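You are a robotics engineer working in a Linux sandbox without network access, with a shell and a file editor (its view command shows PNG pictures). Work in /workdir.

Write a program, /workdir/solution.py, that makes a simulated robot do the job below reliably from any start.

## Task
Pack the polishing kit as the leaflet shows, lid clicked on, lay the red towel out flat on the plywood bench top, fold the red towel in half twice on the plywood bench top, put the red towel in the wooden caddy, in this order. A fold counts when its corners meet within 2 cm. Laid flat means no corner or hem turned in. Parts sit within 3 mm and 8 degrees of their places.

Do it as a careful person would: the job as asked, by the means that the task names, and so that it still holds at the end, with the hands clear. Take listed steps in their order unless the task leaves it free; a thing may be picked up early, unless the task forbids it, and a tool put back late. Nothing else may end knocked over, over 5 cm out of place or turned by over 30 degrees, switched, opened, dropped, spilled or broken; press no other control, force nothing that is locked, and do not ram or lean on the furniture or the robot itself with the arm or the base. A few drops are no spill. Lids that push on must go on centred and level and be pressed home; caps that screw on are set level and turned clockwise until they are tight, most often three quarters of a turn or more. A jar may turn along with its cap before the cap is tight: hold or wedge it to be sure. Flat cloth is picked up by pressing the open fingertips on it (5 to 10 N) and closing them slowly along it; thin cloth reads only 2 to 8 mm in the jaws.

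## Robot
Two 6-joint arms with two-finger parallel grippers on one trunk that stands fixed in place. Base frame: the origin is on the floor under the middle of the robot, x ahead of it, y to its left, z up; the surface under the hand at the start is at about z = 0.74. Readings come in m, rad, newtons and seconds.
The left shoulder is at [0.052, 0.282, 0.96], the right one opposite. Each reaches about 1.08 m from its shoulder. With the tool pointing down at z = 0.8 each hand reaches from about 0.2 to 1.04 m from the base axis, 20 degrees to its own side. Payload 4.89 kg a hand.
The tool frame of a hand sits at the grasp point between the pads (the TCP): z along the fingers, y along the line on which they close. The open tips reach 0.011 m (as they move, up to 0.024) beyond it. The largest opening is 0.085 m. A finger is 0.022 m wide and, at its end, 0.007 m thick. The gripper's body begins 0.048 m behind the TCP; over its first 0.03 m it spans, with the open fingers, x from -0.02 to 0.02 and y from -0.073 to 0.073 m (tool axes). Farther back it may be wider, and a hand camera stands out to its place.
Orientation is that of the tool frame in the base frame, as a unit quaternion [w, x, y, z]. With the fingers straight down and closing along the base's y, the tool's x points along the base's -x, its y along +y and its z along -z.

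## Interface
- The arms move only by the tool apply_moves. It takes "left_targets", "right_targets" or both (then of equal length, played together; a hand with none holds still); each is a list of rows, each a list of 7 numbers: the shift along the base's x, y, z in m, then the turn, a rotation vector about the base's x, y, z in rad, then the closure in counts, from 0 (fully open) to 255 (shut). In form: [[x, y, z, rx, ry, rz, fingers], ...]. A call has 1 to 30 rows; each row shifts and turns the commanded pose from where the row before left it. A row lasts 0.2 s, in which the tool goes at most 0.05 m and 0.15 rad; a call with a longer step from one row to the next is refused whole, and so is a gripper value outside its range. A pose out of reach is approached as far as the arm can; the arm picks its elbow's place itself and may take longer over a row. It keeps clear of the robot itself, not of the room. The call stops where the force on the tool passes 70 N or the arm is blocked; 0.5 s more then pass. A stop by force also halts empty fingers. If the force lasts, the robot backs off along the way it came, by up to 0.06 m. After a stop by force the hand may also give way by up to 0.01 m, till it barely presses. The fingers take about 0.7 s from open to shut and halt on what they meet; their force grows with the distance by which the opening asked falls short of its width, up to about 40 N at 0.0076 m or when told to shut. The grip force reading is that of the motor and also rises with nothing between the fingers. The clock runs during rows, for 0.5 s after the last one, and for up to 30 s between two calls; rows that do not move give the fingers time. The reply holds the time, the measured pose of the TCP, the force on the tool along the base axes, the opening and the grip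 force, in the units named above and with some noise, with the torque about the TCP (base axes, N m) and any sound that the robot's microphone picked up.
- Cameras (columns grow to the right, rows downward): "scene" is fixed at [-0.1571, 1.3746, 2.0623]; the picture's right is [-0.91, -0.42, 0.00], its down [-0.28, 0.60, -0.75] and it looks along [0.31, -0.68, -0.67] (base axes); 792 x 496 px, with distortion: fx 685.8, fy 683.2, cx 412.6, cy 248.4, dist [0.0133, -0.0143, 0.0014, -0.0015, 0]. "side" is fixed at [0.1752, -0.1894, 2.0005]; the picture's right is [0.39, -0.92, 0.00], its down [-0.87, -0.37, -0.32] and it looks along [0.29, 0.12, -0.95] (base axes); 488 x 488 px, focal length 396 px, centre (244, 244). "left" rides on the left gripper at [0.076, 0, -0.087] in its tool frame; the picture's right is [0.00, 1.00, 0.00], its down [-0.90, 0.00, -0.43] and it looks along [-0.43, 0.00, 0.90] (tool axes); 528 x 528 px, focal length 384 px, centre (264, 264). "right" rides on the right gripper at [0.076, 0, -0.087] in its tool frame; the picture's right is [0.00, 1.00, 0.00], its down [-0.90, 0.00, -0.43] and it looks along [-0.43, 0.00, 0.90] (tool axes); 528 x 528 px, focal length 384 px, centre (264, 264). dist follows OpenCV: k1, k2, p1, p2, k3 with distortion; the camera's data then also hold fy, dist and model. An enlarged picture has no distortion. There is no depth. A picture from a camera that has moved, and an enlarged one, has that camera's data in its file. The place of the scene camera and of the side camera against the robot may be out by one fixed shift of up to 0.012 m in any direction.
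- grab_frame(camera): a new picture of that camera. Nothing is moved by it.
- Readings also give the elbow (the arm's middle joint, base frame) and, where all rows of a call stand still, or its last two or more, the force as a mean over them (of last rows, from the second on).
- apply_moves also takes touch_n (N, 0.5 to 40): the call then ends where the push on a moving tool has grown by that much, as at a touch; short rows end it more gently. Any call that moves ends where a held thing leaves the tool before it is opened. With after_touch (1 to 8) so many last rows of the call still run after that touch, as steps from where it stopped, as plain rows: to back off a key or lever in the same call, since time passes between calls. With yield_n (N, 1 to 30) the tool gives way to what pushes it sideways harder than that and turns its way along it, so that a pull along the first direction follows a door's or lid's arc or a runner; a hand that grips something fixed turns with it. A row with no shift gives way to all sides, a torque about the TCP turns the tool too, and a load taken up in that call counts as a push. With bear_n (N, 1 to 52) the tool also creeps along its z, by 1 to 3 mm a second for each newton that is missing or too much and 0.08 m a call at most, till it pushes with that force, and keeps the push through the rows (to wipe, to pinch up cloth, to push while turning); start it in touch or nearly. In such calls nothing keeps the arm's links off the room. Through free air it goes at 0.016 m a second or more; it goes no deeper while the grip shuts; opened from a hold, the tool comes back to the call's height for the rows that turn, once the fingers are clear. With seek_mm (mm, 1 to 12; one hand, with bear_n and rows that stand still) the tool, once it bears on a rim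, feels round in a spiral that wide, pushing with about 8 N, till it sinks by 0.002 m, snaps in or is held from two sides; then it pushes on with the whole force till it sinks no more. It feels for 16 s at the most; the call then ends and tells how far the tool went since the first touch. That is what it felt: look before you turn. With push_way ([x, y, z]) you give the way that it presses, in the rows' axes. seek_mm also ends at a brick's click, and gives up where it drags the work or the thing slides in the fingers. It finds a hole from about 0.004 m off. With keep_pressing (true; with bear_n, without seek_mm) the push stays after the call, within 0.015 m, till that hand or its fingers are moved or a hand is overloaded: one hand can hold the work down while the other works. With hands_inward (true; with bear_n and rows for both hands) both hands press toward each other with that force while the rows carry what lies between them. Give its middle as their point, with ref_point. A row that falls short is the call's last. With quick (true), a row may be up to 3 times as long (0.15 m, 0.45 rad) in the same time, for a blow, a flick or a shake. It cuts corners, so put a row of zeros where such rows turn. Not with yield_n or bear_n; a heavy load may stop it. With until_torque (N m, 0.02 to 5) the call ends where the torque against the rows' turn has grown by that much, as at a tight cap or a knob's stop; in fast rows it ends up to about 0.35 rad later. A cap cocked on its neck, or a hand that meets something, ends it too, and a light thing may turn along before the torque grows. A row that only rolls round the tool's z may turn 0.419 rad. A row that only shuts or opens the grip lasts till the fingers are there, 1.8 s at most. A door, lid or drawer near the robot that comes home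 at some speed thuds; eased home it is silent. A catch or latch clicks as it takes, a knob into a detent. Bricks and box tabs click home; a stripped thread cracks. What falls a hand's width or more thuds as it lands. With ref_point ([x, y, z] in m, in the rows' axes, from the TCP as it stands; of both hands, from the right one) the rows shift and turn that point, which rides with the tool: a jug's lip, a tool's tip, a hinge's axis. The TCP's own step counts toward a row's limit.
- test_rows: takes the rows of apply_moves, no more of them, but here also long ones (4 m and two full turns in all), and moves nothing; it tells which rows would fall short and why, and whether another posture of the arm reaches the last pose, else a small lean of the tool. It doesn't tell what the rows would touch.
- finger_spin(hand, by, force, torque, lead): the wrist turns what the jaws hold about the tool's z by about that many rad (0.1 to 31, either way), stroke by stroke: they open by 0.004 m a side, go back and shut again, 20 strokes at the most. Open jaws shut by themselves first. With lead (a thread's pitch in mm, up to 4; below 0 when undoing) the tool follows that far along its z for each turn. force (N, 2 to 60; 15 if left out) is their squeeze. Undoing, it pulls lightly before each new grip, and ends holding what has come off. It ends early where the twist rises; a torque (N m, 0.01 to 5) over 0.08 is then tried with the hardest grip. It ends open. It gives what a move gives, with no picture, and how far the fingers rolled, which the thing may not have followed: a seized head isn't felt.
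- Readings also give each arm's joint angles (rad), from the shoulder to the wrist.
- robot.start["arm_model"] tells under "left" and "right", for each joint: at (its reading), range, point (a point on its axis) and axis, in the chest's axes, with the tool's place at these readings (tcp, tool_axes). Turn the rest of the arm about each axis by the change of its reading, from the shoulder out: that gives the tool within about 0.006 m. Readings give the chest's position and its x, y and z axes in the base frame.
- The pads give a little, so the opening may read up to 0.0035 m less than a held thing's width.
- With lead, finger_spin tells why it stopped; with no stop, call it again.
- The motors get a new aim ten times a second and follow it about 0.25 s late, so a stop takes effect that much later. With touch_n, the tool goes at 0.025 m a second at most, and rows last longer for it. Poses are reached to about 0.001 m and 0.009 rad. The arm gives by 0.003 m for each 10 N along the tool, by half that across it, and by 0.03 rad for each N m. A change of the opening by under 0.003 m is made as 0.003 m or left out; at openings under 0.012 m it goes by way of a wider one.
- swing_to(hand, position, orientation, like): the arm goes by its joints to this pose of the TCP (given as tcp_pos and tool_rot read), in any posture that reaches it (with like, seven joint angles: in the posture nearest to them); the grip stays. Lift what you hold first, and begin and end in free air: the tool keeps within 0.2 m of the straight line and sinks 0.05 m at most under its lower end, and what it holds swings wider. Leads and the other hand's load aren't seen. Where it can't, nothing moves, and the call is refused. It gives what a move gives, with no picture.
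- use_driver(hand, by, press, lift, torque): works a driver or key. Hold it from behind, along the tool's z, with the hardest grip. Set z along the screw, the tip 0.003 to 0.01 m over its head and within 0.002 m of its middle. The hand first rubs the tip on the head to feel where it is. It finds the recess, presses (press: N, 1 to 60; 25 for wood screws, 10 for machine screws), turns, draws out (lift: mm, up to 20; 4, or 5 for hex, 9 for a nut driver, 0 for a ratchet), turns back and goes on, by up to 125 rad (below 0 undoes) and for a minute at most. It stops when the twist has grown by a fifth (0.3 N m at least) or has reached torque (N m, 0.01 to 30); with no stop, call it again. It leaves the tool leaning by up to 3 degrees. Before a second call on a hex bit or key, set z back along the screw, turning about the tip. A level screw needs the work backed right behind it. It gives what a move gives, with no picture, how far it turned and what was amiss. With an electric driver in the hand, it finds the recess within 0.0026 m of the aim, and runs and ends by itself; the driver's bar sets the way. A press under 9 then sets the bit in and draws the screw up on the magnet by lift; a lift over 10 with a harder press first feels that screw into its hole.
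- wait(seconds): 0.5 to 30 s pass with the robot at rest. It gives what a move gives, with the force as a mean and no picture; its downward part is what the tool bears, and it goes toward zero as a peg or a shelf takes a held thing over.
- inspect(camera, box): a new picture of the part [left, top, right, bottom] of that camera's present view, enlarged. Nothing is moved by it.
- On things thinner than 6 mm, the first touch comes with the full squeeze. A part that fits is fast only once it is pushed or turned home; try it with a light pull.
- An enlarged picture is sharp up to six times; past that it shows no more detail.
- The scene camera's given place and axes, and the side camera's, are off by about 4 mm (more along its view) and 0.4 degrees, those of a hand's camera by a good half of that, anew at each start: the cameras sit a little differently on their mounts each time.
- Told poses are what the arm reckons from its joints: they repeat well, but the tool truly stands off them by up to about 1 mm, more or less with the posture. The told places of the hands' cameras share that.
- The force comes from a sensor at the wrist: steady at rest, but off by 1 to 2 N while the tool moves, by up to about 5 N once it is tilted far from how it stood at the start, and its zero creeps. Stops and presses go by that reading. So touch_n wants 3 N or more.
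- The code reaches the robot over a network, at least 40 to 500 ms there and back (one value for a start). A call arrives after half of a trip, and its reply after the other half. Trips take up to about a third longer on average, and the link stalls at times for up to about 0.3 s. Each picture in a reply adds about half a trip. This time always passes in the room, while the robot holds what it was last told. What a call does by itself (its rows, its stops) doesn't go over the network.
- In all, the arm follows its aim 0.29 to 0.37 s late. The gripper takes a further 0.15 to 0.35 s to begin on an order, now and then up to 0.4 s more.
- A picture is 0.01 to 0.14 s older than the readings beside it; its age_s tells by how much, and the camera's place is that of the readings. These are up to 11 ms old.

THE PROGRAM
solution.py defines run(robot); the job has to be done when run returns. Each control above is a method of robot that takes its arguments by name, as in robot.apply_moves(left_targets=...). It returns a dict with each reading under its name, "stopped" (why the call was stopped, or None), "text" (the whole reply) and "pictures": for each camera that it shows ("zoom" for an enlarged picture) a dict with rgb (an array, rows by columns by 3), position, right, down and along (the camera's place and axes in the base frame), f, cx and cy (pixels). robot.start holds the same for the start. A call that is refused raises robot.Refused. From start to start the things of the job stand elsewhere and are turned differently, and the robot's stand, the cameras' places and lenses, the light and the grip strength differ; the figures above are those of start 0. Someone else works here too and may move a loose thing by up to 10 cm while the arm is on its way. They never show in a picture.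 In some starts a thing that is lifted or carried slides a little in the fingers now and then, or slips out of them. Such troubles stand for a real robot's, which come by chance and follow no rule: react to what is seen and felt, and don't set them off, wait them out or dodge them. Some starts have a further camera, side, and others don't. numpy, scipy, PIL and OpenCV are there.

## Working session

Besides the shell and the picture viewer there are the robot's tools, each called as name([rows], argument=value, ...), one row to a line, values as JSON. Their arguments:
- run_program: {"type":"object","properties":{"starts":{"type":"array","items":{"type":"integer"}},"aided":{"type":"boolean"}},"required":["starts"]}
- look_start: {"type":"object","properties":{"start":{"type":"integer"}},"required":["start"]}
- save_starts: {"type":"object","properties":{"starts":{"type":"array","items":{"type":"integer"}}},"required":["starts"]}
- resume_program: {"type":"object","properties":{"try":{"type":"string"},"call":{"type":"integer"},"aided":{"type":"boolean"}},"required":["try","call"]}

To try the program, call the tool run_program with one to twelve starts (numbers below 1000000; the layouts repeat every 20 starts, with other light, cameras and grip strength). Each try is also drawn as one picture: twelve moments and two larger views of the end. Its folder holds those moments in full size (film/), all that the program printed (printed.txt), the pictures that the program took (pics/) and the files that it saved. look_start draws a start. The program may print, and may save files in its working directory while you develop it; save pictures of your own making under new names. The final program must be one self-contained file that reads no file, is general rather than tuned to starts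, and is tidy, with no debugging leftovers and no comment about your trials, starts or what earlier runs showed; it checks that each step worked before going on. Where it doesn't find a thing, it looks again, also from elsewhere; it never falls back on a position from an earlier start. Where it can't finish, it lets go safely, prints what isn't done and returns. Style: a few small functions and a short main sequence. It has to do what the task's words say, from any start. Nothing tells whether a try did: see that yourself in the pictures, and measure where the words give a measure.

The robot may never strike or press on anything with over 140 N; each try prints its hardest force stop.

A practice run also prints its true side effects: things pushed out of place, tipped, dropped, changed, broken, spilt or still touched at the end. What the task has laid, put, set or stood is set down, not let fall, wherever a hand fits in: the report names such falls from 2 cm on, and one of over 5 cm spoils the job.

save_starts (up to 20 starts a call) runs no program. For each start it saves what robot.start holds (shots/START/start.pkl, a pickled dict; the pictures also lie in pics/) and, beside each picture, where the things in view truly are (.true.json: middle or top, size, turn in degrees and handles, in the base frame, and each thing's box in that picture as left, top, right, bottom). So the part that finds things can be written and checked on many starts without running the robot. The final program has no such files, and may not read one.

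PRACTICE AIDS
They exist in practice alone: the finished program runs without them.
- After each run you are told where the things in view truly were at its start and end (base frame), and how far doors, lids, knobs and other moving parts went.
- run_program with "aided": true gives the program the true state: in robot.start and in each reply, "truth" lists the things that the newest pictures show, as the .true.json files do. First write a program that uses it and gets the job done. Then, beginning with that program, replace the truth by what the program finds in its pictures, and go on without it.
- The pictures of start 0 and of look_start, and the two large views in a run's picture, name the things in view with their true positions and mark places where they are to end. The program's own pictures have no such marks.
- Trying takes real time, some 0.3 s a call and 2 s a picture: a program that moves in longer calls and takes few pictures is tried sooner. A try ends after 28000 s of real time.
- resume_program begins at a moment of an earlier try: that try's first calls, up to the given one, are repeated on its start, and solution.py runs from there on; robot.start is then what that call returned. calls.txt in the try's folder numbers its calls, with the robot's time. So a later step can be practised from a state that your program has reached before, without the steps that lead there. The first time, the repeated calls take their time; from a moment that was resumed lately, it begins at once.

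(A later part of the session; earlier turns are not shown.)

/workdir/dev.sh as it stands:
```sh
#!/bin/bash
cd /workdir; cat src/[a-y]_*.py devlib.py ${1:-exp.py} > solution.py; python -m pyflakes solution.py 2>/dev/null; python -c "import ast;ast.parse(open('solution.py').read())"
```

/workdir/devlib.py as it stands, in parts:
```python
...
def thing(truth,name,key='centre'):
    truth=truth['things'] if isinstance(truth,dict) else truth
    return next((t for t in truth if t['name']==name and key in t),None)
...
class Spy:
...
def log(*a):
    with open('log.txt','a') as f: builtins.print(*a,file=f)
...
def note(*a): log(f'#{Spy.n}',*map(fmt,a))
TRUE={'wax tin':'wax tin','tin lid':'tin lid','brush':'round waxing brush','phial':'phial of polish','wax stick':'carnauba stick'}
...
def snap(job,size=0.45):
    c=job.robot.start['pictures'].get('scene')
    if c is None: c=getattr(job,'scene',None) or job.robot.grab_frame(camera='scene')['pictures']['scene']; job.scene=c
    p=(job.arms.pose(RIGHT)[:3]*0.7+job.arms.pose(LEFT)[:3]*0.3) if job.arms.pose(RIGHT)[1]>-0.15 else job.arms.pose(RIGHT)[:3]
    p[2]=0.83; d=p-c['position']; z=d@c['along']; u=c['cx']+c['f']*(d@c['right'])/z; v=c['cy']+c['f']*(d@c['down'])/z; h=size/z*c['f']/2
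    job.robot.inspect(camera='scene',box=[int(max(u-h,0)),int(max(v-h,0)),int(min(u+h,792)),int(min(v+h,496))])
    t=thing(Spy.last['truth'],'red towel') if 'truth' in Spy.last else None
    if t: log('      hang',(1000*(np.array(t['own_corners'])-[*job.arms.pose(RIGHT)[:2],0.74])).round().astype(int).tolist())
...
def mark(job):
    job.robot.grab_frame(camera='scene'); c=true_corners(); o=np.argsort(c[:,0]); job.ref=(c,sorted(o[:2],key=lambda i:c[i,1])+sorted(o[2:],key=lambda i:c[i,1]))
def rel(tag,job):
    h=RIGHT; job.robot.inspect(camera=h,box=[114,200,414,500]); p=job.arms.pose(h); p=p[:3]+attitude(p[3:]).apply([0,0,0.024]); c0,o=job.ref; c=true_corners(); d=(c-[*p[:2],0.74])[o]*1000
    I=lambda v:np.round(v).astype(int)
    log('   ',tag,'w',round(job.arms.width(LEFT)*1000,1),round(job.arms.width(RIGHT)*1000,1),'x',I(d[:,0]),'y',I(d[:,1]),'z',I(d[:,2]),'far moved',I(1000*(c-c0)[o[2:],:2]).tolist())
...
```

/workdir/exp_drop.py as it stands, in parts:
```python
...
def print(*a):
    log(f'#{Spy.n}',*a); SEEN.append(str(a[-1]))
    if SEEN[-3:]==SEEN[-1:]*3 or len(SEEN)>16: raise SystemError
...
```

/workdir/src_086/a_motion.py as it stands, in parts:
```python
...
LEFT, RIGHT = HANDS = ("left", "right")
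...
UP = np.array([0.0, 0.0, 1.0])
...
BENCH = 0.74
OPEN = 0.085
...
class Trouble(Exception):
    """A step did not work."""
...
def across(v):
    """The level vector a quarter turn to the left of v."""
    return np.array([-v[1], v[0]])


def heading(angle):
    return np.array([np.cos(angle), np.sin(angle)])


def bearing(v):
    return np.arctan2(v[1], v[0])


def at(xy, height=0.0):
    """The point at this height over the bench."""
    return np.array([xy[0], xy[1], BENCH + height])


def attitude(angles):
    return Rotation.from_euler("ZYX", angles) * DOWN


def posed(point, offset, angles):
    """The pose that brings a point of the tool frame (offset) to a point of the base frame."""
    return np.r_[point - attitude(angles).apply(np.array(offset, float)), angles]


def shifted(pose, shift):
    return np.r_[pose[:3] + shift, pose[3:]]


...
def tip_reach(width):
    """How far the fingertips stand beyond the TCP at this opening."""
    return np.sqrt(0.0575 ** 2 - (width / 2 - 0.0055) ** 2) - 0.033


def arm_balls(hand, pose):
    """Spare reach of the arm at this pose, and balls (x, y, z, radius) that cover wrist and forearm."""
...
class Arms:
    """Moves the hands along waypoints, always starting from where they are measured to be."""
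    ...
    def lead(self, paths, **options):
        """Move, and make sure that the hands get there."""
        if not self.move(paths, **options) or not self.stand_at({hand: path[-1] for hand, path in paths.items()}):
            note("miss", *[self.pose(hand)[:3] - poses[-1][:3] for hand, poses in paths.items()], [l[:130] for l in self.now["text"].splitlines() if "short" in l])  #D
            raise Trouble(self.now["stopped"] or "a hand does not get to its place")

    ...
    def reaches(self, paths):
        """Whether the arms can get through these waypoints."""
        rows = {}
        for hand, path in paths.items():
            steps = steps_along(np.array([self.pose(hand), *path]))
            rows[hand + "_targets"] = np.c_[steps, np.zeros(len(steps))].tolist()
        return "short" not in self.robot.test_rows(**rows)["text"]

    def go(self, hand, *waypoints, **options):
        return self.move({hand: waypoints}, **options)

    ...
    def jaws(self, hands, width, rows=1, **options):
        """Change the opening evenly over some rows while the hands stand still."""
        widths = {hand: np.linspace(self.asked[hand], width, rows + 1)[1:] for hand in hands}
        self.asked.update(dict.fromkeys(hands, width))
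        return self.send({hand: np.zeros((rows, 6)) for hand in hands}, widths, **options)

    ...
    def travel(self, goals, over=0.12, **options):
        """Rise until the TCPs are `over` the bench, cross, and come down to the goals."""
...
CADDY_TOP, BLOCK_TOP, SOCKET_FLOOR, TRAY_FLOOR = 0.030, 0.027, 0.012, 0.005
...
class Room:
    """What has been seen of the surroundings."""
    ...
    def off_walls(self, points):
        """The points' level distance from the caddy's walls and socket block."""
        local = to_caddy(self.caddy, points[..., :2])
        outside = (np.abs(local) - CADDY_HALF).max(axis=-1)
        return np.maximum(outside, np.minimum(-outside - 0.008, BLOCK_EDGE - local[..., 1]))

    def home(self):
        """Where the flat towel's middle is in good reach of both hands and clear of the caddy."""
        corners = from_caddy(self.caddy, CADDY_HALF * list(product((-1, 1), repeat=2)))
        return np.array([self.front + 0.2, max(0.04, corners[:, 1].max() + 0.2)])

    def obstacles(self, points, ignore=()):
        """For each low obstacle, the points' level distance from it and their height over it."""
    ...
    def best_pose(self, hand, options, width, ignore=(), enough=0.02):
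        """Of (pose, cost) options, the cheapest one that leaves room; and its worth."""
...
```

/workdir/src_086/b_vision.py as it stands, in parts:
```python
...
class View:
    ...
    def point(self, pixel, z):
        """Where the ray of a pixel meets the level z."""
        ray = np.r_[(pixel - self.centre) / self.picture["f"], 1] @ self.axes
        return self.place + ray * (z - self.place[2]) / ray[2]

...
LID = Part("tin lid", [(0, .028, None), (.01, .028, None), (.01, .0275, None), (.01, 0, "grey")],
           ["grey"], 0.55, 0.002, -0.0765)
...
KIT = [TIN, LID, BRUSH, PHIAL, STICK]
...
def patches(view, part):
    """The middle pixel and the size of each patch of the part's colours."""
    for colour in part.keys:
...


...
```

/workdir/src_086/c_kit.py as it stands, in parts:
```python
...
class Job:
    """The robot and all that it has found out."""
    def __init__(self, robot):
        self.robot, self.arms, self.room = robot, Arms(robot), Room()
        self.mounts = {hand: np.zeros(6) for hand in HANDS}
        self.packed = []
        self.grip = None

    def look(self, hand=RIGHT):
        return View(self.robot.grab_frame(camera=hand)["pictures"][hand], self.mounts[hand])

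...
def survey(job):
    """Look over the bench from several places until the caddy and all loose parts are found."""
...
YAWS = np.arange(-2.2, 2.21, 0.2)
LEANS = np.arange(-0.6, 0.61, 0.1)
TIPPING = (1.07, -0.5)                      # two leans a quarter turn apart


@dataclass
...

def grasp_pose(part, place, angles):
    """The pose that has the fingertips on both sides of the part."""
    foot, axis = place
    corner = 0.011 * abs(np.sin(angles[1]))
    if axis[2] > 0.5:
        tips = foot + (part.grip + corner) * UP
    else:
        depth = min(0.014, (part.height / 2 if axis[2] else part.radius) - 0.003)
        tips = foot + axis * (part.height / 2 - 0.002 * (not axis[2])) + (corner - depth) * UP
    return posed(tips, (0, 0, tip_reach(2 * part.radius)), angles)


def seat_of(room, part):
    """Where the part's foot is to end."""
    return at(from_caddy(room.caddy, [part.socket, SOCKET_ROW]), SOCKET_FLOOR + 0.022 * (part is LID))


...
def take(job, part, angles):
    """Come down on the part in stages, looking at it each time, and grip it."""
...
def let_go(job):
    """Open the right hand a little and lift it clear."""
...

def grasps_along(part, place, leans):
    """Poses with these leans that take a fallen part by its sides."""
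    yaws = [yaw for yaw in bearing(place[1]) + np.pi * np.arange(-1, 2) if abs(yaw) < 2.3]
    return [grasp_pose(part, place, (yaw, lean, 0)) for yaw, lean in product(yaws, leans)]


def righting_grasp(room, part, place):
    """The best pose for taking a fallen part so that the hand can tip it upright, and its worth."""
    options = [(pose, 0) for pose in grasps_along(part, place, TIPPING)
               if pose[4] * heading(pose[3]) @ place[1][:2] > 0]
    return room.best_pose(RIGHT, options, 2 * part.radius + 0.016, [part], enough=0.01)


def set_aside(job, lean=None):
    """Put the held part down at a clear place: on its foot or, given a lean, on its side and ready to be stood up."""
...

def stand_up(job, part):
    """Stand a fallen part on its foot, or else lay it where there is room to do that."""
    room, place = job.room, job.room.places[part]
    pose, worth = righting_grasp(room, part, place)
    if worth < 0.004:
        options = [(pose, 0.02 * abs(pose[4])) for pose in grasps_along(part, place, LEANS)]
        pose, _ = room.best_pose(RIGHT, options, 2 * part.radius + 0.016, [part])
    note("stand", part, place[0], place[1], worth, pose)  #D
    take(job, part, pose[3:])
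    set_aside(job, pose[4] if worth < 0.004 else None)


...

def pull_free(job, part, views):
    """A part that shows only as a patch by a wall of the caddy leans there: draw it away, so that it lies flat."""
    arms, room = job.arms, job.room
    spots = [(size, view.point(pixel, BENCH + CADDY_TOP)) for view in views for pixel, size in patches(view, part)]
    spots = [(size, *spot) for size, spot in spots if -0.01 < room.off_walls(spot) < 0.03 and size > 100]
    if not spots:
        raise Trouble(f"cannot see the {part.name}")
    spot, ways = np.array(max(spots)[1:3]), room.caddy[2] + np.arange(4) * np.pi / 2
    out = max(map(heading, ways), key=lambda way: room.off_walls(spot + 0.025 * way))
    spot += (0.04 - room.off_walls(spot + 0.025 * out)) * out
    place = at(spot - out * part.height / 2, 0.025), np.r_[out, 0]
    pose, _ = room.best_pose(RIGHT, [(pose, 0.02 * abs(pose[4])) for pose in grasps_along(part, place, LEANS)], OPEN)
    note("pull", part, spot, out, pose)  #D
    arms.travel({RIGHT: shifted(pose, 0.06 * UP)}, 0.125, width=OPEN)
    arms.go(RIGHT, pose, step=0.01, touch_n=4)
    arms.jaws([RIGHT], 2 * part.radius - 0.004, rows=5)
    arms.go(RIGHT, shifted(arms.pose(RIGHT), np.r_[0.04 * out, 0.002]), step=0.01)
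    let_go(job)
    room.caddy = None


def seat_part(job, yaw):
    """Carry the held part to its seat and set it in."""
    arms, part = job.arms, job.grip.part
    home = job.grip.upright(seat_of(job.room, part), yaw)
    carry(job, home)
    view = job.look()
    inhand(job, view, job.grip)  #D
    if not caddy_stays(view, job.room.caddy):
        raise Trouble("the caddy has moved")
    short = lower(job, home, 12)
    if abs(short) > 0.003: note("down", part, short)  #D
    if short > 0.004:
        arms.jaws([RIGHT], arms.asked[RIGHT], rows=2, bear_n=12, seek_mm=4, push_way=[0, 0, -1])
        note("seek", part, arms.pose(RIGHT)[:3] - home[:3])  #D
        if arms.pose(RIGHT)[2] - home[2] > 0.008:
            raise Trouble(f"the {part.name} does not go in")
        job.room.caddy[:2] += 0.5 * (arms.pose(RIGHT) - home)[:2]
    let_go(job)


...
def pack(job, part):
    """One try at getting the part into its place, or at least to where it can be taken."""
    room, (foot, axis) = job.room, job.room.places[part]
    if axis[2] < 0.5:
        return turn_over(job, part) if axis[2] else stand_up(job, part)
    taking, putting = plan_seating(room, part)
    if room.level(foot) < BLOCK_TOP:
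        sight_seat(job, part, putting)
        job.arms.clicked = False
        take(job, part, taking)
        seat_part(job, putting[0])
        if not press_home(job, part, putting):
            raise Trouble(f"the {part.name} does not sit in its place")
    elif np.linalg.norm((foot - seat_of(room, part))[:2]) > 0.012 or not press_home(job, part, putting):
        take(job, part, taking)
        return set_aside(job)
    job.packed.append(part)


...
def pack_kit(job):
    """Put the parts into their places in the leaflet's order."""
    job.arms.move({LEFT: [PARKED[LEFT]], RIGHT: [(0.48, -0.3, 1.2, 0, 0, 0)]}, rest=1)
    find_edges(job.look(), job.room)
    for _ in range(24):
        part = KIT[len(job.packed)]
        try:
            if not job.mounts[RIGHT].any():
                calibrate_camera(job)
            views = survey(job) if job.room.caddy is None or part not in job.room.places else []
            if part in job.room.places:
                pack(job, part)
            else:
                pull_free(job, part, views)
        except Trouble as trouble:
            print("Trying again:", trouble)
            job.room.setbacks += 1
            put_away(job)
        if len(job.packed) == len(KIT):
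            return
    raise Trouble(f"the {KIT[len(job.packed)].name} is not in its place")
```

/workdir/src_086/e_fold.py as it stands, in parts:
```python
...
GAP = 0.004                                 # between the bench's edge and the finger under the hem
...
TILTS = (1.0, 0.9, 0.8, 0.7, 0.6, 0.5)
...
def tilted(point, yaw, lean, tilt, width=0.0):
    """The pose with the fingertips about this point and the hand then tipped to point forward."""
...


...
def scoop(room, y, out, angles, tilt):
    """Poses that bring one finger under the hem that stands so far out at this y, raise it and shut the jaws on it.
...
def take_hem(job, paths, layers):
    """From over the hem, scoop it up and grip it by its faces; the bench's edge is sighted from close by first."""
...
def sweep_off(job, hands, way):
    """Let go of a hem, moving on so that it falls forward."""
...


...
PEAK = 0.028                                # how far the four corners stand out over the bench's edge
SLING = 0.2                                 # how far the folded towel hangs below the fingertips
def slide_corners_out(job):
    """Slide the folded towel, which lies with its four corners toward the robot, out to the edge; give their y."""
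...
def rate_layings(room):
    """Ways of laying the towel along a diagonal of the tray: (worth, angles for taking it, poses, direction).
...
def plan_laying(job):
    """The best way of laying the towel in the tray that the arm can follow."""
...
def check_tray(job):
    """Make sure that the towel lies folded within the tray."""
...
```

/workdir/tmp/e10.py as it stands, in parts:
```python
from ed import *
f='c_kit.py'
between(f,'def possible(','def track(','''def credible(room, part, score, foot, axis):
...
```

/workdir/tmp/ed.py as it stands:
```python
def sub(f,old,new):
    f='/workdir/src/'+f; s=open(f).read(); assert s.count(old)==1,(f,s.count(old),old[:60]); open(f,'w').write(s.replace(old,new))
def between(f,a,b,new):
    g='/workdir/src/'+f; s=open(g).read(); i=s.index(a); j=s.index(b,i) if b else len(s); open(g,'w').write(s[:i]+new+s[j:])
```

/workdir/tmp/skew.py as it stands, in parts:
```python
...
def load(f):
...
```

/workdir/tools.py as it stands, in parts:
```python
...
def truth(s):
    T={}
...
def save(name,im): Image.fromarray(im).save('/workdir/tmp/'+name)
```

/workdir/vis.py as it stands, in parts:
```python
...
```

```bash
cd /workdir/tmp && cat > e11.py <<'E'
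from ed import *
f='e_fold.py'
between(f,'def plan_laying(','def check_tray(','''def peel(room, y, angles, tilt):
    """Poses that raise the towel by its corners, which are held at this y, until it hangs free."""
    stations = [(0.005, 0, 0.025, tilt), (0.11, 0, 0.095, 0), (0.2, 0, 0.17, 0), (0.21, -0.05, SLING + 0.1, 0)]
    return [tilted(at((room.front - GAP + ahead, y + aside), height), *angles, tip)
            for ahead, aside, height, tip in stations]


def plan_stowing(job, y):
    """The best poses that the arm can follow to take, raise, carry and lay the towel, and the direction of laying."""
    layings = sorted(rate_layings(job.room), key=lambda option: -option[0])[:60]
    for (worth, angles, laying, way), tilt in product(layings, TILTS):
        taking, raising = scoop(job.room, y, PEAK, angles, tilt), peel(job.room, y, angles, tilt)
        carrying = [*np.linspace(raising[-1], shifted(laying[0], 0.06 * UP), 3)[1:], laying[0]]
        if job.arms.reaches({RIGHT: taking + raising + carrying + laying}):
            note('stow', float(worth), way, laying[-1][3:], tilt)  #D
            return taking, raising, carrying, laying[1:], way
    raise Trouble("the caddy's tray is out of reach")


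def stow(job):
    """Take the folded towel by its four corners and lay it in the caddy's tray."""
    arms, y = job.arms, slide_corners_out(job)
    mark(job)  #D
    survey(job)
    taking, raising, carrying, laying, way = plan_stowing(job, y)
    arms.travel({RIGHT: taking[0]}, 0.1, width=OPEN)
    take_hem(job, {RIGHT: taking}, 4)
    arms.lead({RIGHT: raising}, step=0.015)
    rel('hang', job)  #D
    arms.lead({RIGHT: carrying}, step=0.02, rest=4)
    snap(job)  #D
    arms.lead({RIGHT: laying}, step=0.012)
    sweep_off(job, [RIGHT], way)


''')
E
python e11.py; cd ..; cat > tmp/t4.py <<'E'
from vis import *
for s in range(20):
    T=truth(s); room=Room(); b=T['plywood bench top_top']; room.front=b['top'][0]-0.35; room.wall=b['top'][1]-0.595; room.leaflet=room.front+0.46
    c=T['wooden caddy']; room.caddy=np.array([*c['centre'][:2],np.radians(c['yaw'])]); room.places={p:(seat_of(room,p),UP) for p in KIT}
    L=sorted(rate_layings(room),key=lambda o:-o[0])[:60]; y=room.home()[1]
    sp=[min(arm_balls(RIGHT,p)[0] for p in peel(room,y,o[1],0.8)[1:]) for o in L]
    k=next((i for i,x in enumerate(sp) if x>0.01),None)
    print(s,'front %.2f y %.2f'%(room.front,y),'top worth %.3f lean %.1f sense %d spare %.3f'%(L[0][0],L[0][1][1],np.sign(L[0][1][0]),sp[0]),'first ok',k,'worth %.3f'%L[k][0], 'sp',np.round(sp[:6],2))
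E
./py tmp/t4.py
```

```text
0 front 0.34 y 0.04 top worth 0.006 lean -0.2 sense 1 spare 0.226 first ok 0 worth 0.006 sp [0.23 0.19 0.19 0.23 0.23 0.23]
1 front 0.44 y 0.04 top worth 0.002 lean -0.2 sense -1 spare 0.092 first ok 0 worth 0.002 sp [0.09 0.15 0.12 0.12 0.15 0.09]
2 front 0.44 y 0.04 top worth -0.002 lean -0.0 sense -1 spare 0.122 first ok 0 worth -0.002 sp [0.12 0.06 0.12 0.06 0.09 0.15]
3 front 0.49 y 0.04 top worth 0.001 lean 0.4 sense 1 spare 0.027 first ok 0 worth 0.001 sp [0.03 0.03 0.11 0.08 0.11 0.03]
4 front 0.49 y 0.04 top worth -0.003 lean -0.4 sense -1 spare 0.029 first ok 0 worth -0.003 sp [0.03 0.03 0.06 0.03 0.03 0.06]
5 front 0.54 y 0.04 top worth 0.008 lean -0.0 sense -1 spare 0.047 first ok 0 worth 0.008 sp [0.05 0.05 0.05 0.05 0.02 0.05]
6 front 0.54 y 0.04 top worth 0.007 lean -0.0 sense -1 spare 0.047 first ok 0 worth 0.007 sp [0.05 0.05 0.05 0.05 0.02 0.05]
7 front 0.49 y 0.05 top worth 0.010 lean -0.0 sense 1 spare 0.079 first ok 0 worth 0.010 sp [0.08 0.08 0.08 0.08 0.08 0.08]
8 front 0.49 y 0.06 top worth 0.009 lean -0.0 sense 1 spare 0.075 first ok 0 worth 0.009 sp [0.08 0.08 0.08 0.08 0.08 0.08]
9 front 0.54 y 0.04 top worth -0.006 lean 0.4 sense -1 spare 0.104 first ok 0 worth -0.006 sp [ 0.1  -0.01  0.1  -0.03  0.13  0.13]
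10 front 0.34 y 0.04 top worth -0.003 lean 0.2 sense -1 spare 0.226 first ok 0 worth -0.003 sp [0.23 0.26 0.16 0.23 0.13 0.26]
11 front 0.44 y 0.04 top worth 0.005 lean 0.2 sense -1 spare 0.154 first ok 0 worth 0.005 sp [0.15 0.15 0.15 0.09 0.15 0.09]
12 front 0.49 y 0.04 top worth -0.003 lean -0.2 sense -1 spare 0.056 first ok 0 worth -0.003 sp [0.06 0.03 0.03 0.06 0.03 0.12]
13 front 0.49 y 0.04 top worth 0.010 lean -0.0 sense 1 spare 0.085 first ok 0 worth 0.010 sp [0.09 0.09 0.09 0.09 0.09 0.09]
14 front 0.34 y 0.04 top worth 0.010 lean -0.0 sense 1 spare 0.191 first ok 0 worth 0.010 sp [0.19 0.19 0.19 0.19 0.19 0.19]
15 front 0.49 y 0.04 top worth 0.010 lean -0.0 sense 1 spare 0.085 first ok 0 worth 0.010 sp [0.09 0.09 0.09 0.09 0.09 0.09]
16 front 0.34 y 0.06 top worth 0.010 lean -0.0 sense 1 spare 0.183 first ok 0 worth 0.010 sp [0.18 0.18 0.18 0.18 0.18 0.18]
17 front 0.44 y 0.04 top worth -0.003 lean 0.4 sense -1 spare 0.185 first ok 0 worth -0.003 sp [0.19 0.06 0.19 0.19 0.19 0.15]
18 front 0.54 y 0.04 top worth -0.002 lean -0.0 sense -1 spare 0.047 first ok 0 worth -0.002 sp [ 0.05  0.05  0.02 -0.01  0.08  0.02]
19 front 0.44 y 0.04 top worth 0.001 lean 0.4 sense 1 spare 0.063 first ok 0 worth 0.001 sp [0.06 0.06 0.06 0.06 0.19 0.19]
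```

```bash
cd /workdir; cat tmp/fs2.py; echo ----; cat tmp/cr.py; echo ----; grep -hE "FOLDS|TRAY|corner|near|true|overhang|diamond|stow|shut|down|hang" runs/083_start31/log.txt | cut -c1-200
```

```text
import re,glob,sys,numpy as np
def arr(s): return np.array([float(x) for x in re.findall(r'-?\d+\.?\d*',s)])
out={1:[],2:[]}
for r in sorted(sum([glob.glob(f'runs/{p}*/log.txt') for p in sys.argv[1:]],[])):
    L=open(r).read().split('\n')
    for i,l in enumerate(L):
        if re.match(r'#\d+ fold ',l):
            rest=L[i+1:i+11]
            try:
                sh=next(x for x in rest if 'shut w' in x); dn=next(x for x in rest if 'down w' in x); f=next(x for x in rest if 'FOLDS' in x)
            except StopIteration: continue
            cs=[arr(x.split('corner')[1]) for x in rest if ' corner ' in x]; cs=[c[1:]*(1 if abs(c[1:]).max()>0 else 0) for c in cs]
            Y=lambda s,k='y':arr(re.search(' '+k+r' \[(.*?)\]',s).group(1)); M=lambda s:arr(s.split('far moved')[1])
            y=Y(dn); k=int(f.split()[2]); g=re.search(r'GAP (\d+) (.*)',f); v=arr(g.group(2)).reshape(-1,2)
            ex=v[:,0].mean() if k==1 else v[1:,0].mean()-v[0,0]/2
            out[k].append('%s t%.1f seenR %3.0f %3.0f seenL %3.0f %3.0f | mv shut x%3.0f y%3.0f down x%3.0f y%3.0f | err y %3.0f x %3.0f gap %s'%(r[5:-8].replace('start',''),float(l.split()[3]),*cs[0],*cs[1],M(sh)[::2].mean(),M(sh)[1::2].mean(),M(dn)[::2].mean(),M(dn)[1::2].mean(),y[:2].mean()-y[2:].mean(),ex,g.group(1)))
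for k in out: print('fold',k); print('\n'.join(out[k]))
----
import glob,re,sys,numpy as np
rows=[]
for r in sorted(sum((glob.glob(f'/workdir/runs/{p}*') for p in sys.argv[1:]),[])):
    L=open(r+'/log.txt').read().split('\n')
    try:
        st=[l for l in L if ' stow ' in l][-1]; v=[np.array(x.split(),float) for x in re.findall(r'\[([^\]]*)\]',st)]
        way=v[0]; ang=v[1]; way=way/np.linalg.norm(way)
        if abs(ang).max()>10: ang=ang/1000
        sense=np.sign(way@[-np.sin(ang[0]),np.cos(ang[0])]); late=-sense*ang[2]
        tk=float(re.search(r'hang (\d\.\d)',[l for l in L if re.search(r'hang \d',l)][-1]).group(1))
        pre=np.array(eval(re.search(r'GAP \d+ (.*)',[l for l in L if 'FOLDS 2' in l][-1]).group(1))); post=np.array(eval(re.search(r'GAP \d+ (.*)',[l for l in L if 'TRAY' in l][-1]).group(1)))
    except Exception as e: print(r,e); continue
    f=lambda c,w:(np.array([c[1:].mean(0)-c[0]/2])@np.array([w,[-w[1],w[0]]]).T)[0]
    a=f(pre,np.array([-1.,0])); b=f(post,way)
    g=lambda c:max(np.linalg.norm(p-q) for p in [*c,0] for q in c)
    rows.append((late,tk,r[-11:],a,b,b-a,g(pre),g(post),ang[1]))
for r in sorted(rows,key=lambda r:r[0]): print('late %5.2f take %.1f %s pre %s post %s creep %s gaps %d %d lean %.1f'%(*r[:3],*[x.round().astype(int) for x in r[3:6]],*r[6:]))
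----
#51 ! apply_moves stopped in row 16 (right hand): the force on the tool changed by as much as was asked; the commanded pose now lies on the row's line, as far along as the tool got ['heard: snap']
#179 FOLDS 0 open 0.990 top 11 box 324x324 fill 0.957 area 0.945 diag 465 459
#188 overhang [18.7 12.7] true [  16.   11. -100. -100.]
#197 overhang [20.7 22. ] true [  19.   18. -100. -100.]
#208 near 0.913 [-3.5 -8.1]
#209 near 0.905 [-0.7  6.7]
    shut w 2.1 2.1 x [-15 -14 307 306] y [-26 295 -28 300] z [17 22  1  2] far moved [[-3, -1], [-4, 1]]
#217 corner 0.902 [-0.2 -5.3]
#218 corner 0.922 [ 2.9 11. ]
#218 true [ 0.7 -4.6] [1.  9.1]
    down w 2.1 2.1 x [ 6  9 22 24] y [-26 295 -27 299] z [31 35  1  5] far moved [[-2, -1], [0, -1]]
#227 FOLDS 1 open 0.510 top 9 box 326x163 fill 0.952 area 0.477 GAP 5 [[1, -1], [4, -3]]
#235 FOLDS 1 open 0.510 top 9 box 324x162 fill 0.950 area 0.473 GAP 4 [[0, 1], [3, 3]]
#242 overhang [21.3 16.7] true [  15.   13. -100. -100.]
#252 near 0.894 [-1.8 -0.6]
#253 near 0.908 [-1.   3.6]
    shut w 2.8 2.8 x [ -8  -8 310 311] y [136 139 128 130] z [18 20  1  3] far moved [[-5, 2], [-4, 2]]
#261 corner 0.883 [0.4 0.2]
#262 corner 0.922 [-0.9 11.4]
#262 true [  2.3 162.7] [-2.3  8.5]
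    down w 2.8 2.3 x [ 6  7 20 21] y [137 139 132 134] z [28 27  1  3] far moved [[-3, 2], [-2, 2]]
#271 FOLDS 2 open 0.260 top 18 box 168x163 fill 0.957 area 0.248 GAP 8 [[1, 2], [5, 7], [3, 6]]
#279 FOLDS 2 open 0.270 top 19 box 167x165 fill 0.967 area 0.252 GAP 9 [[-2, 0], [-9, -1], [-7, -2]]
#279 diamond [114.4   2.6] [ 1.   -0.01]
#286 FOLDS 2 open 0.270 top 19 box 168x167 fill 0.955 area 0.253 GAP 8 [[-2, -1], [-8, -2], [-6, -3]]
#286 diamond [-0.4 -0.6] [1.   0.01]
#290 stow 0.005 [0.97 0.24] [1.84 0.2  0.15]
    shut w 85.1 4.4 x [-17 -18 -13 -11] y [-3 -2  0  0] z [30 30 23 19] far moved [[7, 0], [7, -1]]
    hang 0.7 w 85.1 3.9 x [ 1  0 -1 -1] y [-3 -2  0  0] z [325 325 318 314] far moved [[226, 0], [224, -1]]
      hang [[1, -5, 273], [1, -2, 265], [2, -2, 262], [0, -5, 272]]
#311 TRAY open 0.260 top 22 box 170x165 fill 0.951 area 0.253 GAP 6 [[0, 0], [6, 0], [2, -1]]
```

```bash
cd /workdir && python tmp/cr.py 082 083; cat > tmp/gs.py <<'E'
import glob,re,sys,numpy as np
for r in sorted(sum((glob.glob(f'/workdir/runs/{p}*') for p in sys.argv[1:]),[])):
    L=open(r+'/log.txt').read().split('\n')
    g=lambda k:[re.search(r'GAP (.*)',l).group(1).replace(', ',',') for l in L if k in l and 'GAP' in l]
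    f1,f2,t=g('FOLDS 1'),g('FOLDS 2'),g('TRAY')
    if t: print(r[-11:].replace('start',''),'F1',f1[0],'| F2',f2[0],'| pre',f2[-1],'| T',t[0])
E
python tmp/gs.py 082 083
```

```text
/workdir/runs/082_start38 list index out of range
/workdir/runs/083_start23 list index out of range
late -0.30 take 1.0 083_start38 pre [6 4] post [-7  2] creep [-13  -2] gaps 9 11 lean -0.0
late -0.30 take 1.0 083_start58 pre [2 0] post [-8 -4] creep [-9 -4] gaps 10 12 lean 0.0
late -0.16 take 1.0 082_start29 pre [5 4] post [-6 -1] creep [-11  -4] gaps 7 10 lean 0.4
late -0.15 take 1.0 082_start25 pre [12 -3] post [ 4 -3] creep [-7  0] gaps 15 9 lean 0.0
late -0.15 take 0.7 082_start30 pre [ 5 -3] post [-5 -4] creep [-10  -1] gaps 6 8 lean 0.2
late -0.15 take 0.9 082_start32 pre [6 4] post [-1  1] creep [-7 -2] gaps 10 4 lean -0.2
late  0.00 take 0.7 082_start37 pre [10  0] post [ 2 -3] creep [-8 -4] gaps 11 5 lean 0.4
late  0.00 take 1.0 083_start26 pre [6 8] post [-3  6] creep [-8 -2] gaps 13 9 lean 0.0
late  0.15 take 0.8 082_start21 pre [10  0] post [1 0] creep [-8  1] gaps 11 6 lean -0.2
late  0.15 take 0.7 082_start40 pre [7 4] post [3 7] creep [-4  4] gaps 9 11 lean -0.2
late  0.15 take 0.7 083_start31 pre [6 2] post [ 4 -1] creep [-2 -3] gaps 8 6 lean 0.2
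late  0.16 take 1.0 082_start22 pre [8 4] post [1 5] creep [-7  1] gaps 10 6 lean 0.4
late  0.16 take 1.0 082_start24 pre [6 1] post [0 0] creep [-6 -1] gaps 11 7 lean -0.4
late  0.16 take 1.0 082_start39 pre [10 -4] post [ 1 -2] creep [-9  1] gaps 12 8 lean 0.4
late  0.30 take 0.9 082_start27 pre [2 4] post [-3  7] creep [-5  3] gaps 5 9 lean 0.0
late  0.30 take 1.0 083_start28 pre [2 6] post [-4  7] creep [-6  1] gaps 10 12 lean 0.0
late  0.30 take 0.9 083_start33 pre [-2  2] post [-10   4] creep [-8  1] gaps 6 16 lean 0.0
late  0.30 take 0.8 083_start34 pre [ 8 -2] post [3 3] creep [-4  4] gaps 10 9 lean 0.0
late  0.30 take 1.0 083_start35 pre [6 2] post [0 3] creep [-6  2] gaps 8 7 lean 0.0
late  0.30 take 0.8 083_start36 pre [5 1] post [-1  4] creep [-6  3] gaps 7 9 lean -0.0
082_21 F1 4 [[4,2],[-1,-2]] | F2 11 [[-2,4],[6,8],[6,10]] | pre 11 [[-2,-5],[-10,-1],[-11,-3]] | T 6 [[2,-2],[-3,-2],[3,-2]]
082_22 F1 4 [[3,0],[4,-3]] | F2 9 [[0,2],[3,9],[3,8]] | pre 10 [[-2,-2],[-9,-5],[-8,-5]] | T 6 [[-1,-1],[-5,-2],[-3,-6]]
082_24 F1 7 [[-6,0],[-7,-1]] | F2 12 [[0,-7],[6,-2],[3,5]] | pre 11 [[5,4],[-2,4],[-5,-2]] | T 7 [[2,7],[-1,6],[2,1]]
082_25 F1 6 [[6,1],[3,-2]] | F2 14 [[11,9],[0,6],[10,8]] | pre 15 [[-5,-4],[-15,1],[-13,1]] | T 9 [[1,-3],[-8,-3],[-2,-1]]
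082_27 F1 3 [[2,0],[-1,-3]] | F2 5 [[1,1],[-1,3],[-1,5]] | pre 5 [[-1,0],[-2,-3],[-3,-5]] | T 9 [[0,1],[-4,3],[-9,4]]
082_29 F1 2 [[2,-1],[-1,-1]] | F2 8 [[1,1],[3,6],[1,8]] | pre 7 [[-2,-1],[-6,-3],[-6,-5]] | T 10 [[-2,3],[-5,3],[-8,6]]
082_30 F1 3 [[1,1],[-2,-3]] | F2 7 [[-1,1],[6,1],[5,3]] | pre 6 [[0,-1],[-4,4],[-6,1]] | T 8 [[0,3],[-5,-1],[-7,4]]
082_32 F1 4 [[3,2],[-4,-2]] | F2 10 [[-1,4],[1,6],[0,10]] | pre 10 [[-2,-3],[-5,-3],[-8,-7]] | T 4 [[1,-2],[1,-1],[4,-2]]
082_37 F1 2 [[2,1],[-1,-1]] | F2 10 [[0,2],[8,7],[5,9]] | pre 11 [[-1,-1],[-11,1],[-9,-3]] | T 5 [[0,1],[1,-4],[-1,-2]]
082_39 F1 6 [[-6,-2],[-4,-4]] | F2 12 [[2,-5],[10,0],[9,5]] | pre 12 [[2,5],[-7,8],[-10,4]] | T 8 [[8,2],[5,6],[3,1]]
082_40 F1 3 [[3,1],[0,-3]] | F2 9 [[0,3],[3,9],[3,9]] | pre 9 [[-2,-3],[-8,-5],[-8,-5]] | T 11 [[-2,2],[0,8],[-7,9]]
083_26 F1 5 [[-5,1],[-1,-4]] | F2 13 [[0,-6],[-3,5],[-2,7]] | pre 13 [[5,3],[-2,-6],[-4,-7]] | T 9 [[3,8],[6,2],[9,1]]
083_28 F1 3 [[2,1],[-3,-2]] | F2 8 [[-1,1],[-3,4],[-3,8]] | pre 10 [[0,-3],[-1,-6],[-3,-10]] | T 12 [[3,-2],[2,-7],[1,-12]]
083_31 F1 5 [[1,-1],[4,-3]] | F2 8 [[1,2],[5,7],[3,6]] | pre 8 [[-2,-1],[-8,-2],[-6,-3]] | T 6 [[0,0],[6,0],[2,-1]]
083_33 F1 7 [[-4,2],[-7,-1]] | F2 5 [[-1,-4],[-3,-5],[-3,1]] | pre 6 [[3,2],[6,1],[2,-4]] | T 16 [[-3,-8],[-8,-10],[-15,-7]]
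083_34 F1 7 [[-7,-1],[-6,-1]] | F2 10 [[1,-6],[9,0],[6,3]] | pre 10 [[4,4],[-5,6],[-6,1]] | T 9 [[-3,-6],[4,-2],[-2,3]]
083_35 F1 2 [[2,1],[-2,-1]] | F2 7 [[-1,2],[4,5],[3,7]] | pre 8 [[-1,-2],[-7,-1],[-7,-4]] | T 7 [[-1,1],[1,2],[-5,5]]
083_36 F1 3 [[3,0],[-3,-2]] | F2 7 [[0,3],[4,4],[2,7]] | pre 7 [[-2,-2],[-6,0],[-6,-4]] | T 9 [[2,4],[1,2],[-2,9]]
083_38 F1 3 [[2,1],[0,-3]] | F2 9 [[0,3],[3,8],[2,9]] | pre 9 [[-1,-3],[-7,-5],[-7,-6]] | T 11 [[2,1],[4,3],[10,5]]
083_58 F1 8 [[3,3],[-8,0]] | F2 10 [[-3,3],[3,-2],[-4,6]] | pre 10 [[0,-4],[-1,3],[-2,-7]] | T 12 [[4,1],[0,12],[8,6]]
```

```bash
cd /workdir && for p in 04 05 06 07 08; do for d in runs/${p}*; do case $d in *084_*|*085_*) continue;; esac; if grep -q "DROP" $d/log.txt 2>/dev/null; then continue; fi; n=$(grep -E "slipped|not in the hand|not where|blocked|does not (go|sit)|has moved" $d/printed.txt 2>/dev/null | sed 's/Trying again: //' | tr '\n' ';'); [ -n "$n" ] && echo "$d $n"; done; done | cut -c1-230; ls runs | cut -c1-3 | uniq -c | tail -42 | tr '\n' ' '
```

```text
runs/049_start25 #16 the wax tin has moved;
runs/049_start27 #59 the brush has moved;
runs/049_start53 #23 the wax tin slipped out;
runs/054_start61 the wax tin has moved;the caddy has moved;
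runs/054_start63 the brush has moved;
runs/054_start67 the brush has moved;
runs/066_start45 #19 the wax tin is not where it was;#65 the tin lid slipped out;#153 the wax stick slipped out;#166 the wax stick slipped out;
runs/067_start42 #40 the tin lid is not where it was;
runs/067_start46 #22 the wax tin slipped out;
runs/070_start22 #43 the tin lid is not where it was;#59 the tin lid slipped out;
runs/070_start23 #113 the phial does not go in;
runs/074_start37 #49 the tin lid slipped out;
runs/075_start24 #124 the wax stick slipped out;
runs/075_start38 #60 the brush is not where it was;
runs/082_start21 #16 the wax tin is not where it was;
runs/082_start22 #42 the tin lid is not where it was;
runs/083_start23 #24 the wax tin slipped out;#42 the wax tin slipped out;
runs/083_start38 #21 the way down to the wax tin is blocked;#42 the wax tin slipped out;#96 the brush is not where it was;#140 the phial does not go in;
runs/083_start58 #42 the tin lid is not where it was;
runs/086_start77 the wax tin slipped out;the wax tin is not where it was;
runs/086_start78 the brush is not in the hand;
      4 046       4 047       4 048      12 049       1 050       1 051       1 052       1 053      10 054       1 055       1 056       1 057       1 058       1 059       1 060       6 061       5 062       1 063       1 064       1 065       4 066       4 067       4 068       4 069       4 070       1 071       1 072       8 073       8 074      12 075       1 076       1 077       1 078       1 079       1 080       1 081      12 082      10 083      10 084      10 085      10 086       1 087 
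```

```bash
cd /workdir && cat > tmp/near2.py <<'E'
import sys,glob,json,numpy as np
from PIL import Image,ImageDraw
# run_start:x:y:firstpic:lastpic
rows=[]; sz=200
for a in sys.argv[1:]:
    r,x,y,f0,f1=a.split(':'); p=np.array([float(x),float(y),0.76]); got=[]
    for f in sorted(glob.glob(f'/workdir/runs/{r.replace("_","_start")}/pics/*right.png')):
        n=int(f.split('/')[-1][:3])
        if not int(f0)<=n<=int(f1): continue
        c=json.load(open(f[:-4]+'.json')); d=p-c['position']; z=d@c['along']; u=c['cx']+c['f']*(d@c['right'])/z; v=c['cy']+c['f']*(d@c['down'])/z
        if 20<u<510 and 20<v<450:
            h=0.075*c['f']/z; im=Image.open(f).convert('RGB').crop((int(u-h),int(v-h),int(u+h),int(v+h))).resize((sz,sz),Image.LANCZOS); ImageDraw.Draw(im).text((3,3),r+':%d'%n,fill=(0,255,255)); got.append(im)
    rows.append(got[:8])
W=Image.new('RGB',(sz*8,sz*len(rows)))
for j,g in enumerate(rows):
    for i,im in enumerate(g): W.paste(im,(i*sz,j*sz))
W.save('/workdir/tmp/sheet.png')
E
for s in 22 25 27; do ls runs/085_start$s/pics | grep png | sed -n 28,55p | cut -c1-3 | tr '\n' ' '; echo; done; python tmp/near2.py 085_22:0.6:-0.15:118:160 085_25:0.76:-0.33:124:166 085_27:0.79:-0.12:100:145
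```

```text
088 097 109 112 114 120 128 131 133 135 138 147 149 152 154 157 165 168 170 172 175 181 198 206 208 214 223 226 
104 117 120 122 128 136 138 141 143 145 155 157 159 162 168 176 178 180 187 199 202 204 206 212 218 235 237 239 
103 112 115 117 119 122 131 134 136 139 146 154 156 158 161 167 175 192 203 207 209 211 214 216 225 227 229 231 
```

View /workdir/tmp/sheet.png

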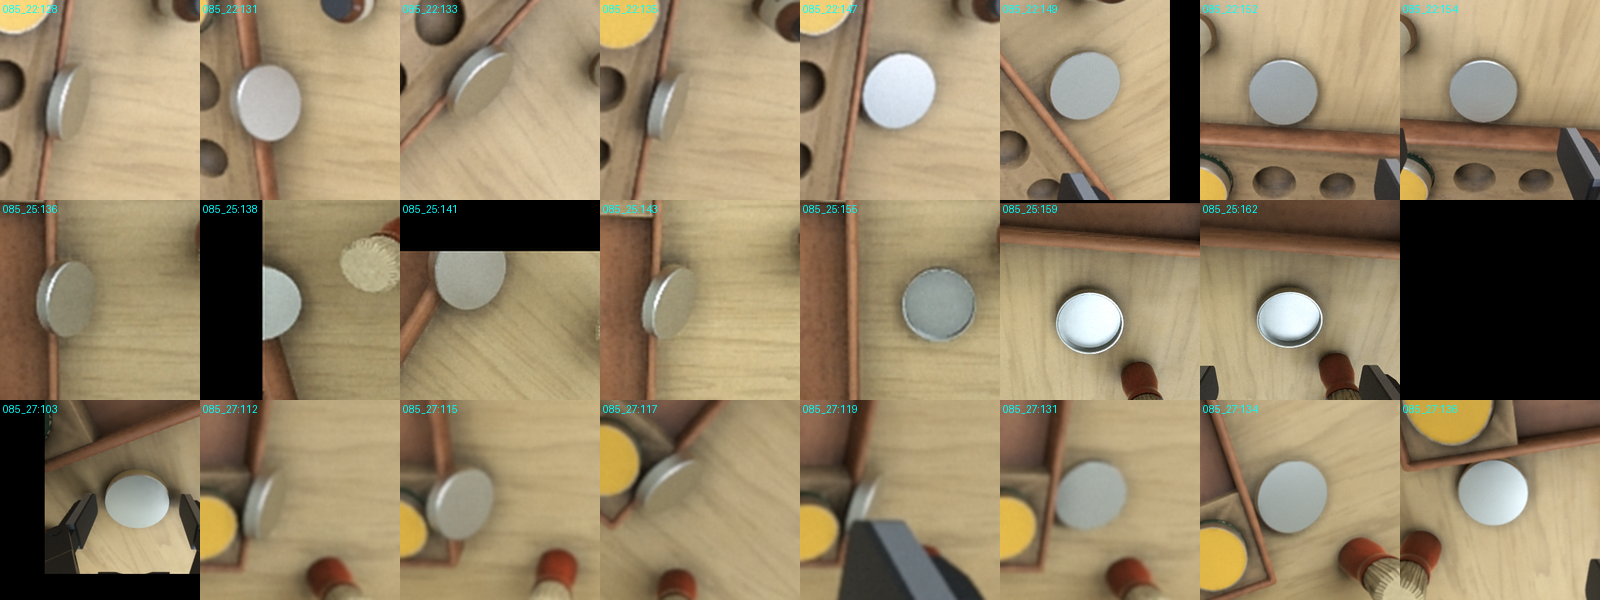

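```bash
cd /workdir/tmp && cat > e12.py <<'E'
from ed import *
f='c_kit.py'
sub(f,'''        self.grip = None

''','''        self.grip = None
        self.lid_upturned = False

''')
sub(f,'''TIPPING = (1.07, -0.5)                      # two leans a quarter turn apart
''','''TIPPING = (1.07, -0.5)                      # two leans a quarter turn apart
FLIPPING = (1.15, -0.82)                    # two leans so far apart that the lid, let go, falls on over
''')
between(f,'def grasp_pose(','def seat_of(','''def grasp_pose(part, place, angles):
    """The pose that has the fingertips on both sides of the part; if they lean, it is their lower corner."""
    foot, axis = place
    if axis[2] > 0.5:
        tips = foot + part.grip * UP
    else:
        depth = min(0.014, (part.height / 2 if axis[2] else part.radius) - 0.003)
        tips = foot + axis * (part.height / 2 - 0.002 * (not axis[2])) - depth * UP
    slant = attitude(angles).apply(UP)[:2]
    tips = tips + np.r_[0.009 * abs(axis[2]) * slant, 0.011 * np.linalg.norm(slant)]
    return posed(tips, (0, 0, tip_reach(2 * part.radius)), angles)


''')
between(f,'def grasps_along(','def righting_grasp(','''def yaws_along(direction):
    """The yaws at which the jaws close square to this direction."""
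    return [yaw for yaw in bearing(direction) + np.pi * np.arange(-1, 2) if abs(yaw) < 2.3]


def grasps_along(part, place, leans):
    """Poses with these leans that take a fallen part by its sides."""
    return [grasp_pose(part, place, (yaw, lean, 0)) for yaw, lean in product(yaws_along(place[1]), leans)]


''')
between(f,'def stand_up(','def seat_part(','''def draw_clear(job, part, middle, ways, span):
    """Grip a part that is hemmed in, where it is `span` wide, and draw it along the most open of these ways."""
    arms, room, width = job.arms, job.room, min(OPEN, span + 0.03)
    gaps = [aside for aside, _ in room.obstacles(middle + 0.025 * ways, [part])]
    way = ways[np.min(gaps, axis=0).argmax()]
    tips = middle + max(0, 0.012 - room.off_walls(middle)) * way - 0.008 * UP
    options = [(posed(tips, (0, 0, tip_reach(span)), (yaw, lean, 0)), 0.02 * abs(lean))
               for yaw, lean in product(yaws_along(way), LEANS)]
    pose, _ = room.best_pose(RIGHT, options, width, [part])
    note("pull", part, middle, way, pose)  #D
    arms.travel({RIGHT: shifted(pose, 0.06 * UP)}, 0.125, width=width)
    arms.go(RIGHT, pose, step=0.01, touch_n=4)
    arms.jaws([RIGHT], span - 0.006, rows=5)
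    arms.go(RIGHT, *[shifted(arms.pose(RIGHT), ahead * way + height * UP)
                     for ahead, height in [(0, 0.006), (0.035, 0.006), (0.035, 0.002)]], step=0.01)
    let_go(job)
    room.caddy = None


def level_ways(angle, count):
    """So many level directions, spread evenly round from this angle."""
    return np.array([np.r_[heading(angle + 2 * np.pi * turn / count), 0] for turn in range(count)])


def stand_up(job, part):
    """Stand a fallen part on its foot, or else bring it to where there is room to do that."""
    room, place = job.room, job.room.places[part]
    steep, worth = righting_grasp(room, part, place)
    options = [(pose, 0.02 * abs(pose[4])) for pose in grasps_along(part, place, LEANS)]
    plain, spare = room.best_pose(RIGHT, options, 2 * part.radius + 0.016, [part])
    note("stand", part, place[0], place[1], worth, spare)  #D
    if worth > 0.004:
        take(job, part, steep[3:])
        set_aside(job)
    elif spare > -0.002:
        take(job, part, plain[3:])
        set_aside(job, plain[4])
    else:
        middle = place[0] + place[1] * part.height / 2
        draw_clear(job, part, middle, level_ways(bearing(across(place[1])), 2), part.height)


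def turn_over(job, part):
    """Lay the upturned tin on its side, or the upturned lid the right way up."""
    leans = FLIPPING if part is LID else TIPPING
    options = [(grasp_pose(part, job.room.places[part], (yaw, lean, 0)), 0.002 * abs(yaw))
               for yaw, lean in product(YAWS, leans)]
    pose, _ = job.room.best_pose(RIGHT, options, 2 * part.radius + 0.016, [part])
    take(job, part, pose[3:])
    job.lid_upturned = False
    set_aside(job, sum(leans) - pose[4])


def unlean(job, part, views):
    """A part that shows only as a patch by a wall of the caddy leans there: draw it away, so that it lies flat."""
    room = job.room
    spots = [(size, view.point(pixel, BENCH + CADDY_TOP)) for view in views for pixel, size in patches(view, part)]
    spots = [(size, *spot) for size, spot in spots if -0.01 < room.off_walls(spot) < 0.03 and size > 100]
    if not spots:
        raise Trouble(f"cannot see the {part.name}")
    draw_clear(job, part, at(max(spots)[1:], 0.02), level_ways(room.caddy[2], 4), 2 * part.radius)


''')
sub(f,'''        if arms.pose(RIGHT)[2] - home[2] > 0.008:
''','''        if arms.pose(RIGHT)[2] - home[2] > 0.006:
            job.lid_upturned = part is LID
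''')
sub(f,'''    if axis[2] < 0.5:
        return turn_over(job, part) if axis[2] else stand_up(job, part)
''','''    if axis[2] < 0.5 or job.lid_upturned:
        return turn_over(job, part) if axis[2] else stand_up(job, part)
''')
sub(f,'pull_free(job, part, views)\n        except','unlean(job, part, views)\n        except')
E
python e12.py; cd ..; cat > exp_r.py <<'E'
def begin(job): pass
def run(robot):
    job=Job(Spy(robot)); job.robot.start=job.robot.wait(seconds=0.5); job.arms=Arms(job.robot)
    tr=job.robot.grab_frame(camera='scene')['truth']; T=lambda n,k='centre':thing(tr,n,k)
    room=job.room; c=T('wooden caddy'); room.caddy=np.array([*c['centre'][:2],np.radians(c['yaw'])])
    for p in KIT:
        t=T(TRUE[p.name])
        if t and np.linalg.norm(t['centre']-seat_of(room,p)-p.height/2*UP)<0.005: job.packed.append(p)
        else: break
    job.mounts[RIGHT][0]=1e-9; room.caddy=None; let_go(job)
    try: pack_kit(job)
    except Trouble as t: print('FAILED',t)
    builtins.print(''.join(l[:140].rstrip()+'\n' for l in open('log.txt') if 'track' not in l))
def print(*a): log(f'#{Spy.n}',*a)
E
./dev.sh exp_r.py
```

```text
(no output)
```

resume_program(try="085_start20", call=168, aided=true)

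```text
start 20: the program ran to its end; ended at 609 s after 102 calls; force stops 0; side effects: none; picture: runs/088_start20/film.png
truly, at the start (base frame, m): wooden caddy middle [0.595, -0.324, 0.755], turned -96.0 degrees; wax tin middle [0.707, -0.134, 0.755], turned -45.0 degrees; round waxing brush middle [0.563, -0.15, 0.776], turned -95.0 degrees; phial of polish middle [0.395, -0.145, 0.776], turned -18.0 degrees; carnauba stick middle [0.437, -0.082, 0.765], turned 133.0 degrees; tin lid middle [0.604, -0.01, 0.745], turned 83.0 degrees; red towel middle [0.523, 0.196, 0.744], its own corners [[0.484, 0.167, 0.742], [0.386, 0.011, 0.741], [0.522, 0.238, 0.742], [0.672, 0.373, 0.741]], 68% lying open; plywood bench top top [0.69, 0.015, 0.74], turned -90.0 degrees; wooden caddy top [0.559, -0.32, 0.745], turned -96.0 degrees; leaflet middle [0.907, -0.102, 0.873], turned -88.0 degrees
truly, at the end (base frame, m): wooden caddy middle [0.596, -0.322, 0.755], turned -97.0 degrees; wax tin middle [0.715, -0.259, 0.767], turned -3.0 degrees; round waxing brush middle [0.709, -0.322, 0.788], turned 20.0 degrees; phial of polish middle [0.703, -0.376, 0.788], turned 155.0 degrees; carnauba stick middle [0.697, -0.424, 0.777], turned -137.0 degrees; tin lid middle [0.715, -0.259, 0.779], turned -9.0 degrees; red towel middle [0.523, 0.196, 0.744], its own corners [[0.484, 0.167, 0.742], [0.386, 0.011, 0.741], [0.522, 0.238, 0.742], [0.672, 0.373, 0.741]], 68% lying open; plywood bench top top [0.69, 0.015, 0.74], turned -90.0 degrees; wooden caddy top [0.559, -0.318, 0.745], turned -97.0 degrees; leaflet middle [0.907, -0.102, 0.873], turned -88.0 degrees
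#8 stand phial [ 0.48 -0.23  0.76] [1.   0.04 0.  ] -0.010 -0.009
#8 pull phial [ 0.52 -0.23  0.76] [ 0.04 -1.    0.  ] [ 0.52 -0.23  0.77  1.61 -0.    0.  ]
#16 stand phial [ 0.48 -0.26  0.76] [ 1.   -0.04  0.  ] -0.000 0.009
#29 aside [0.6 1.  0.5] [ 0.57 -0.11  0.77  0.8  -0.    0.  ]
#33 stand phial [ 0.54 -0.14  0.75] [0.68 0.73 0.  ] 0.010 0.020
#49 aside [ 0.7  0.6 -0.8] [ 0.56 -0.1   0.79  0.8  -0.5   0.  ]
#70 inhand phial 0.533 [ 0.6 -0.   0.1] true [-2.   0.1 -0.1] [73.]
#94 down wax stick 0.011
#95 seek wax stick [-0.   0.5 -0.4]
```

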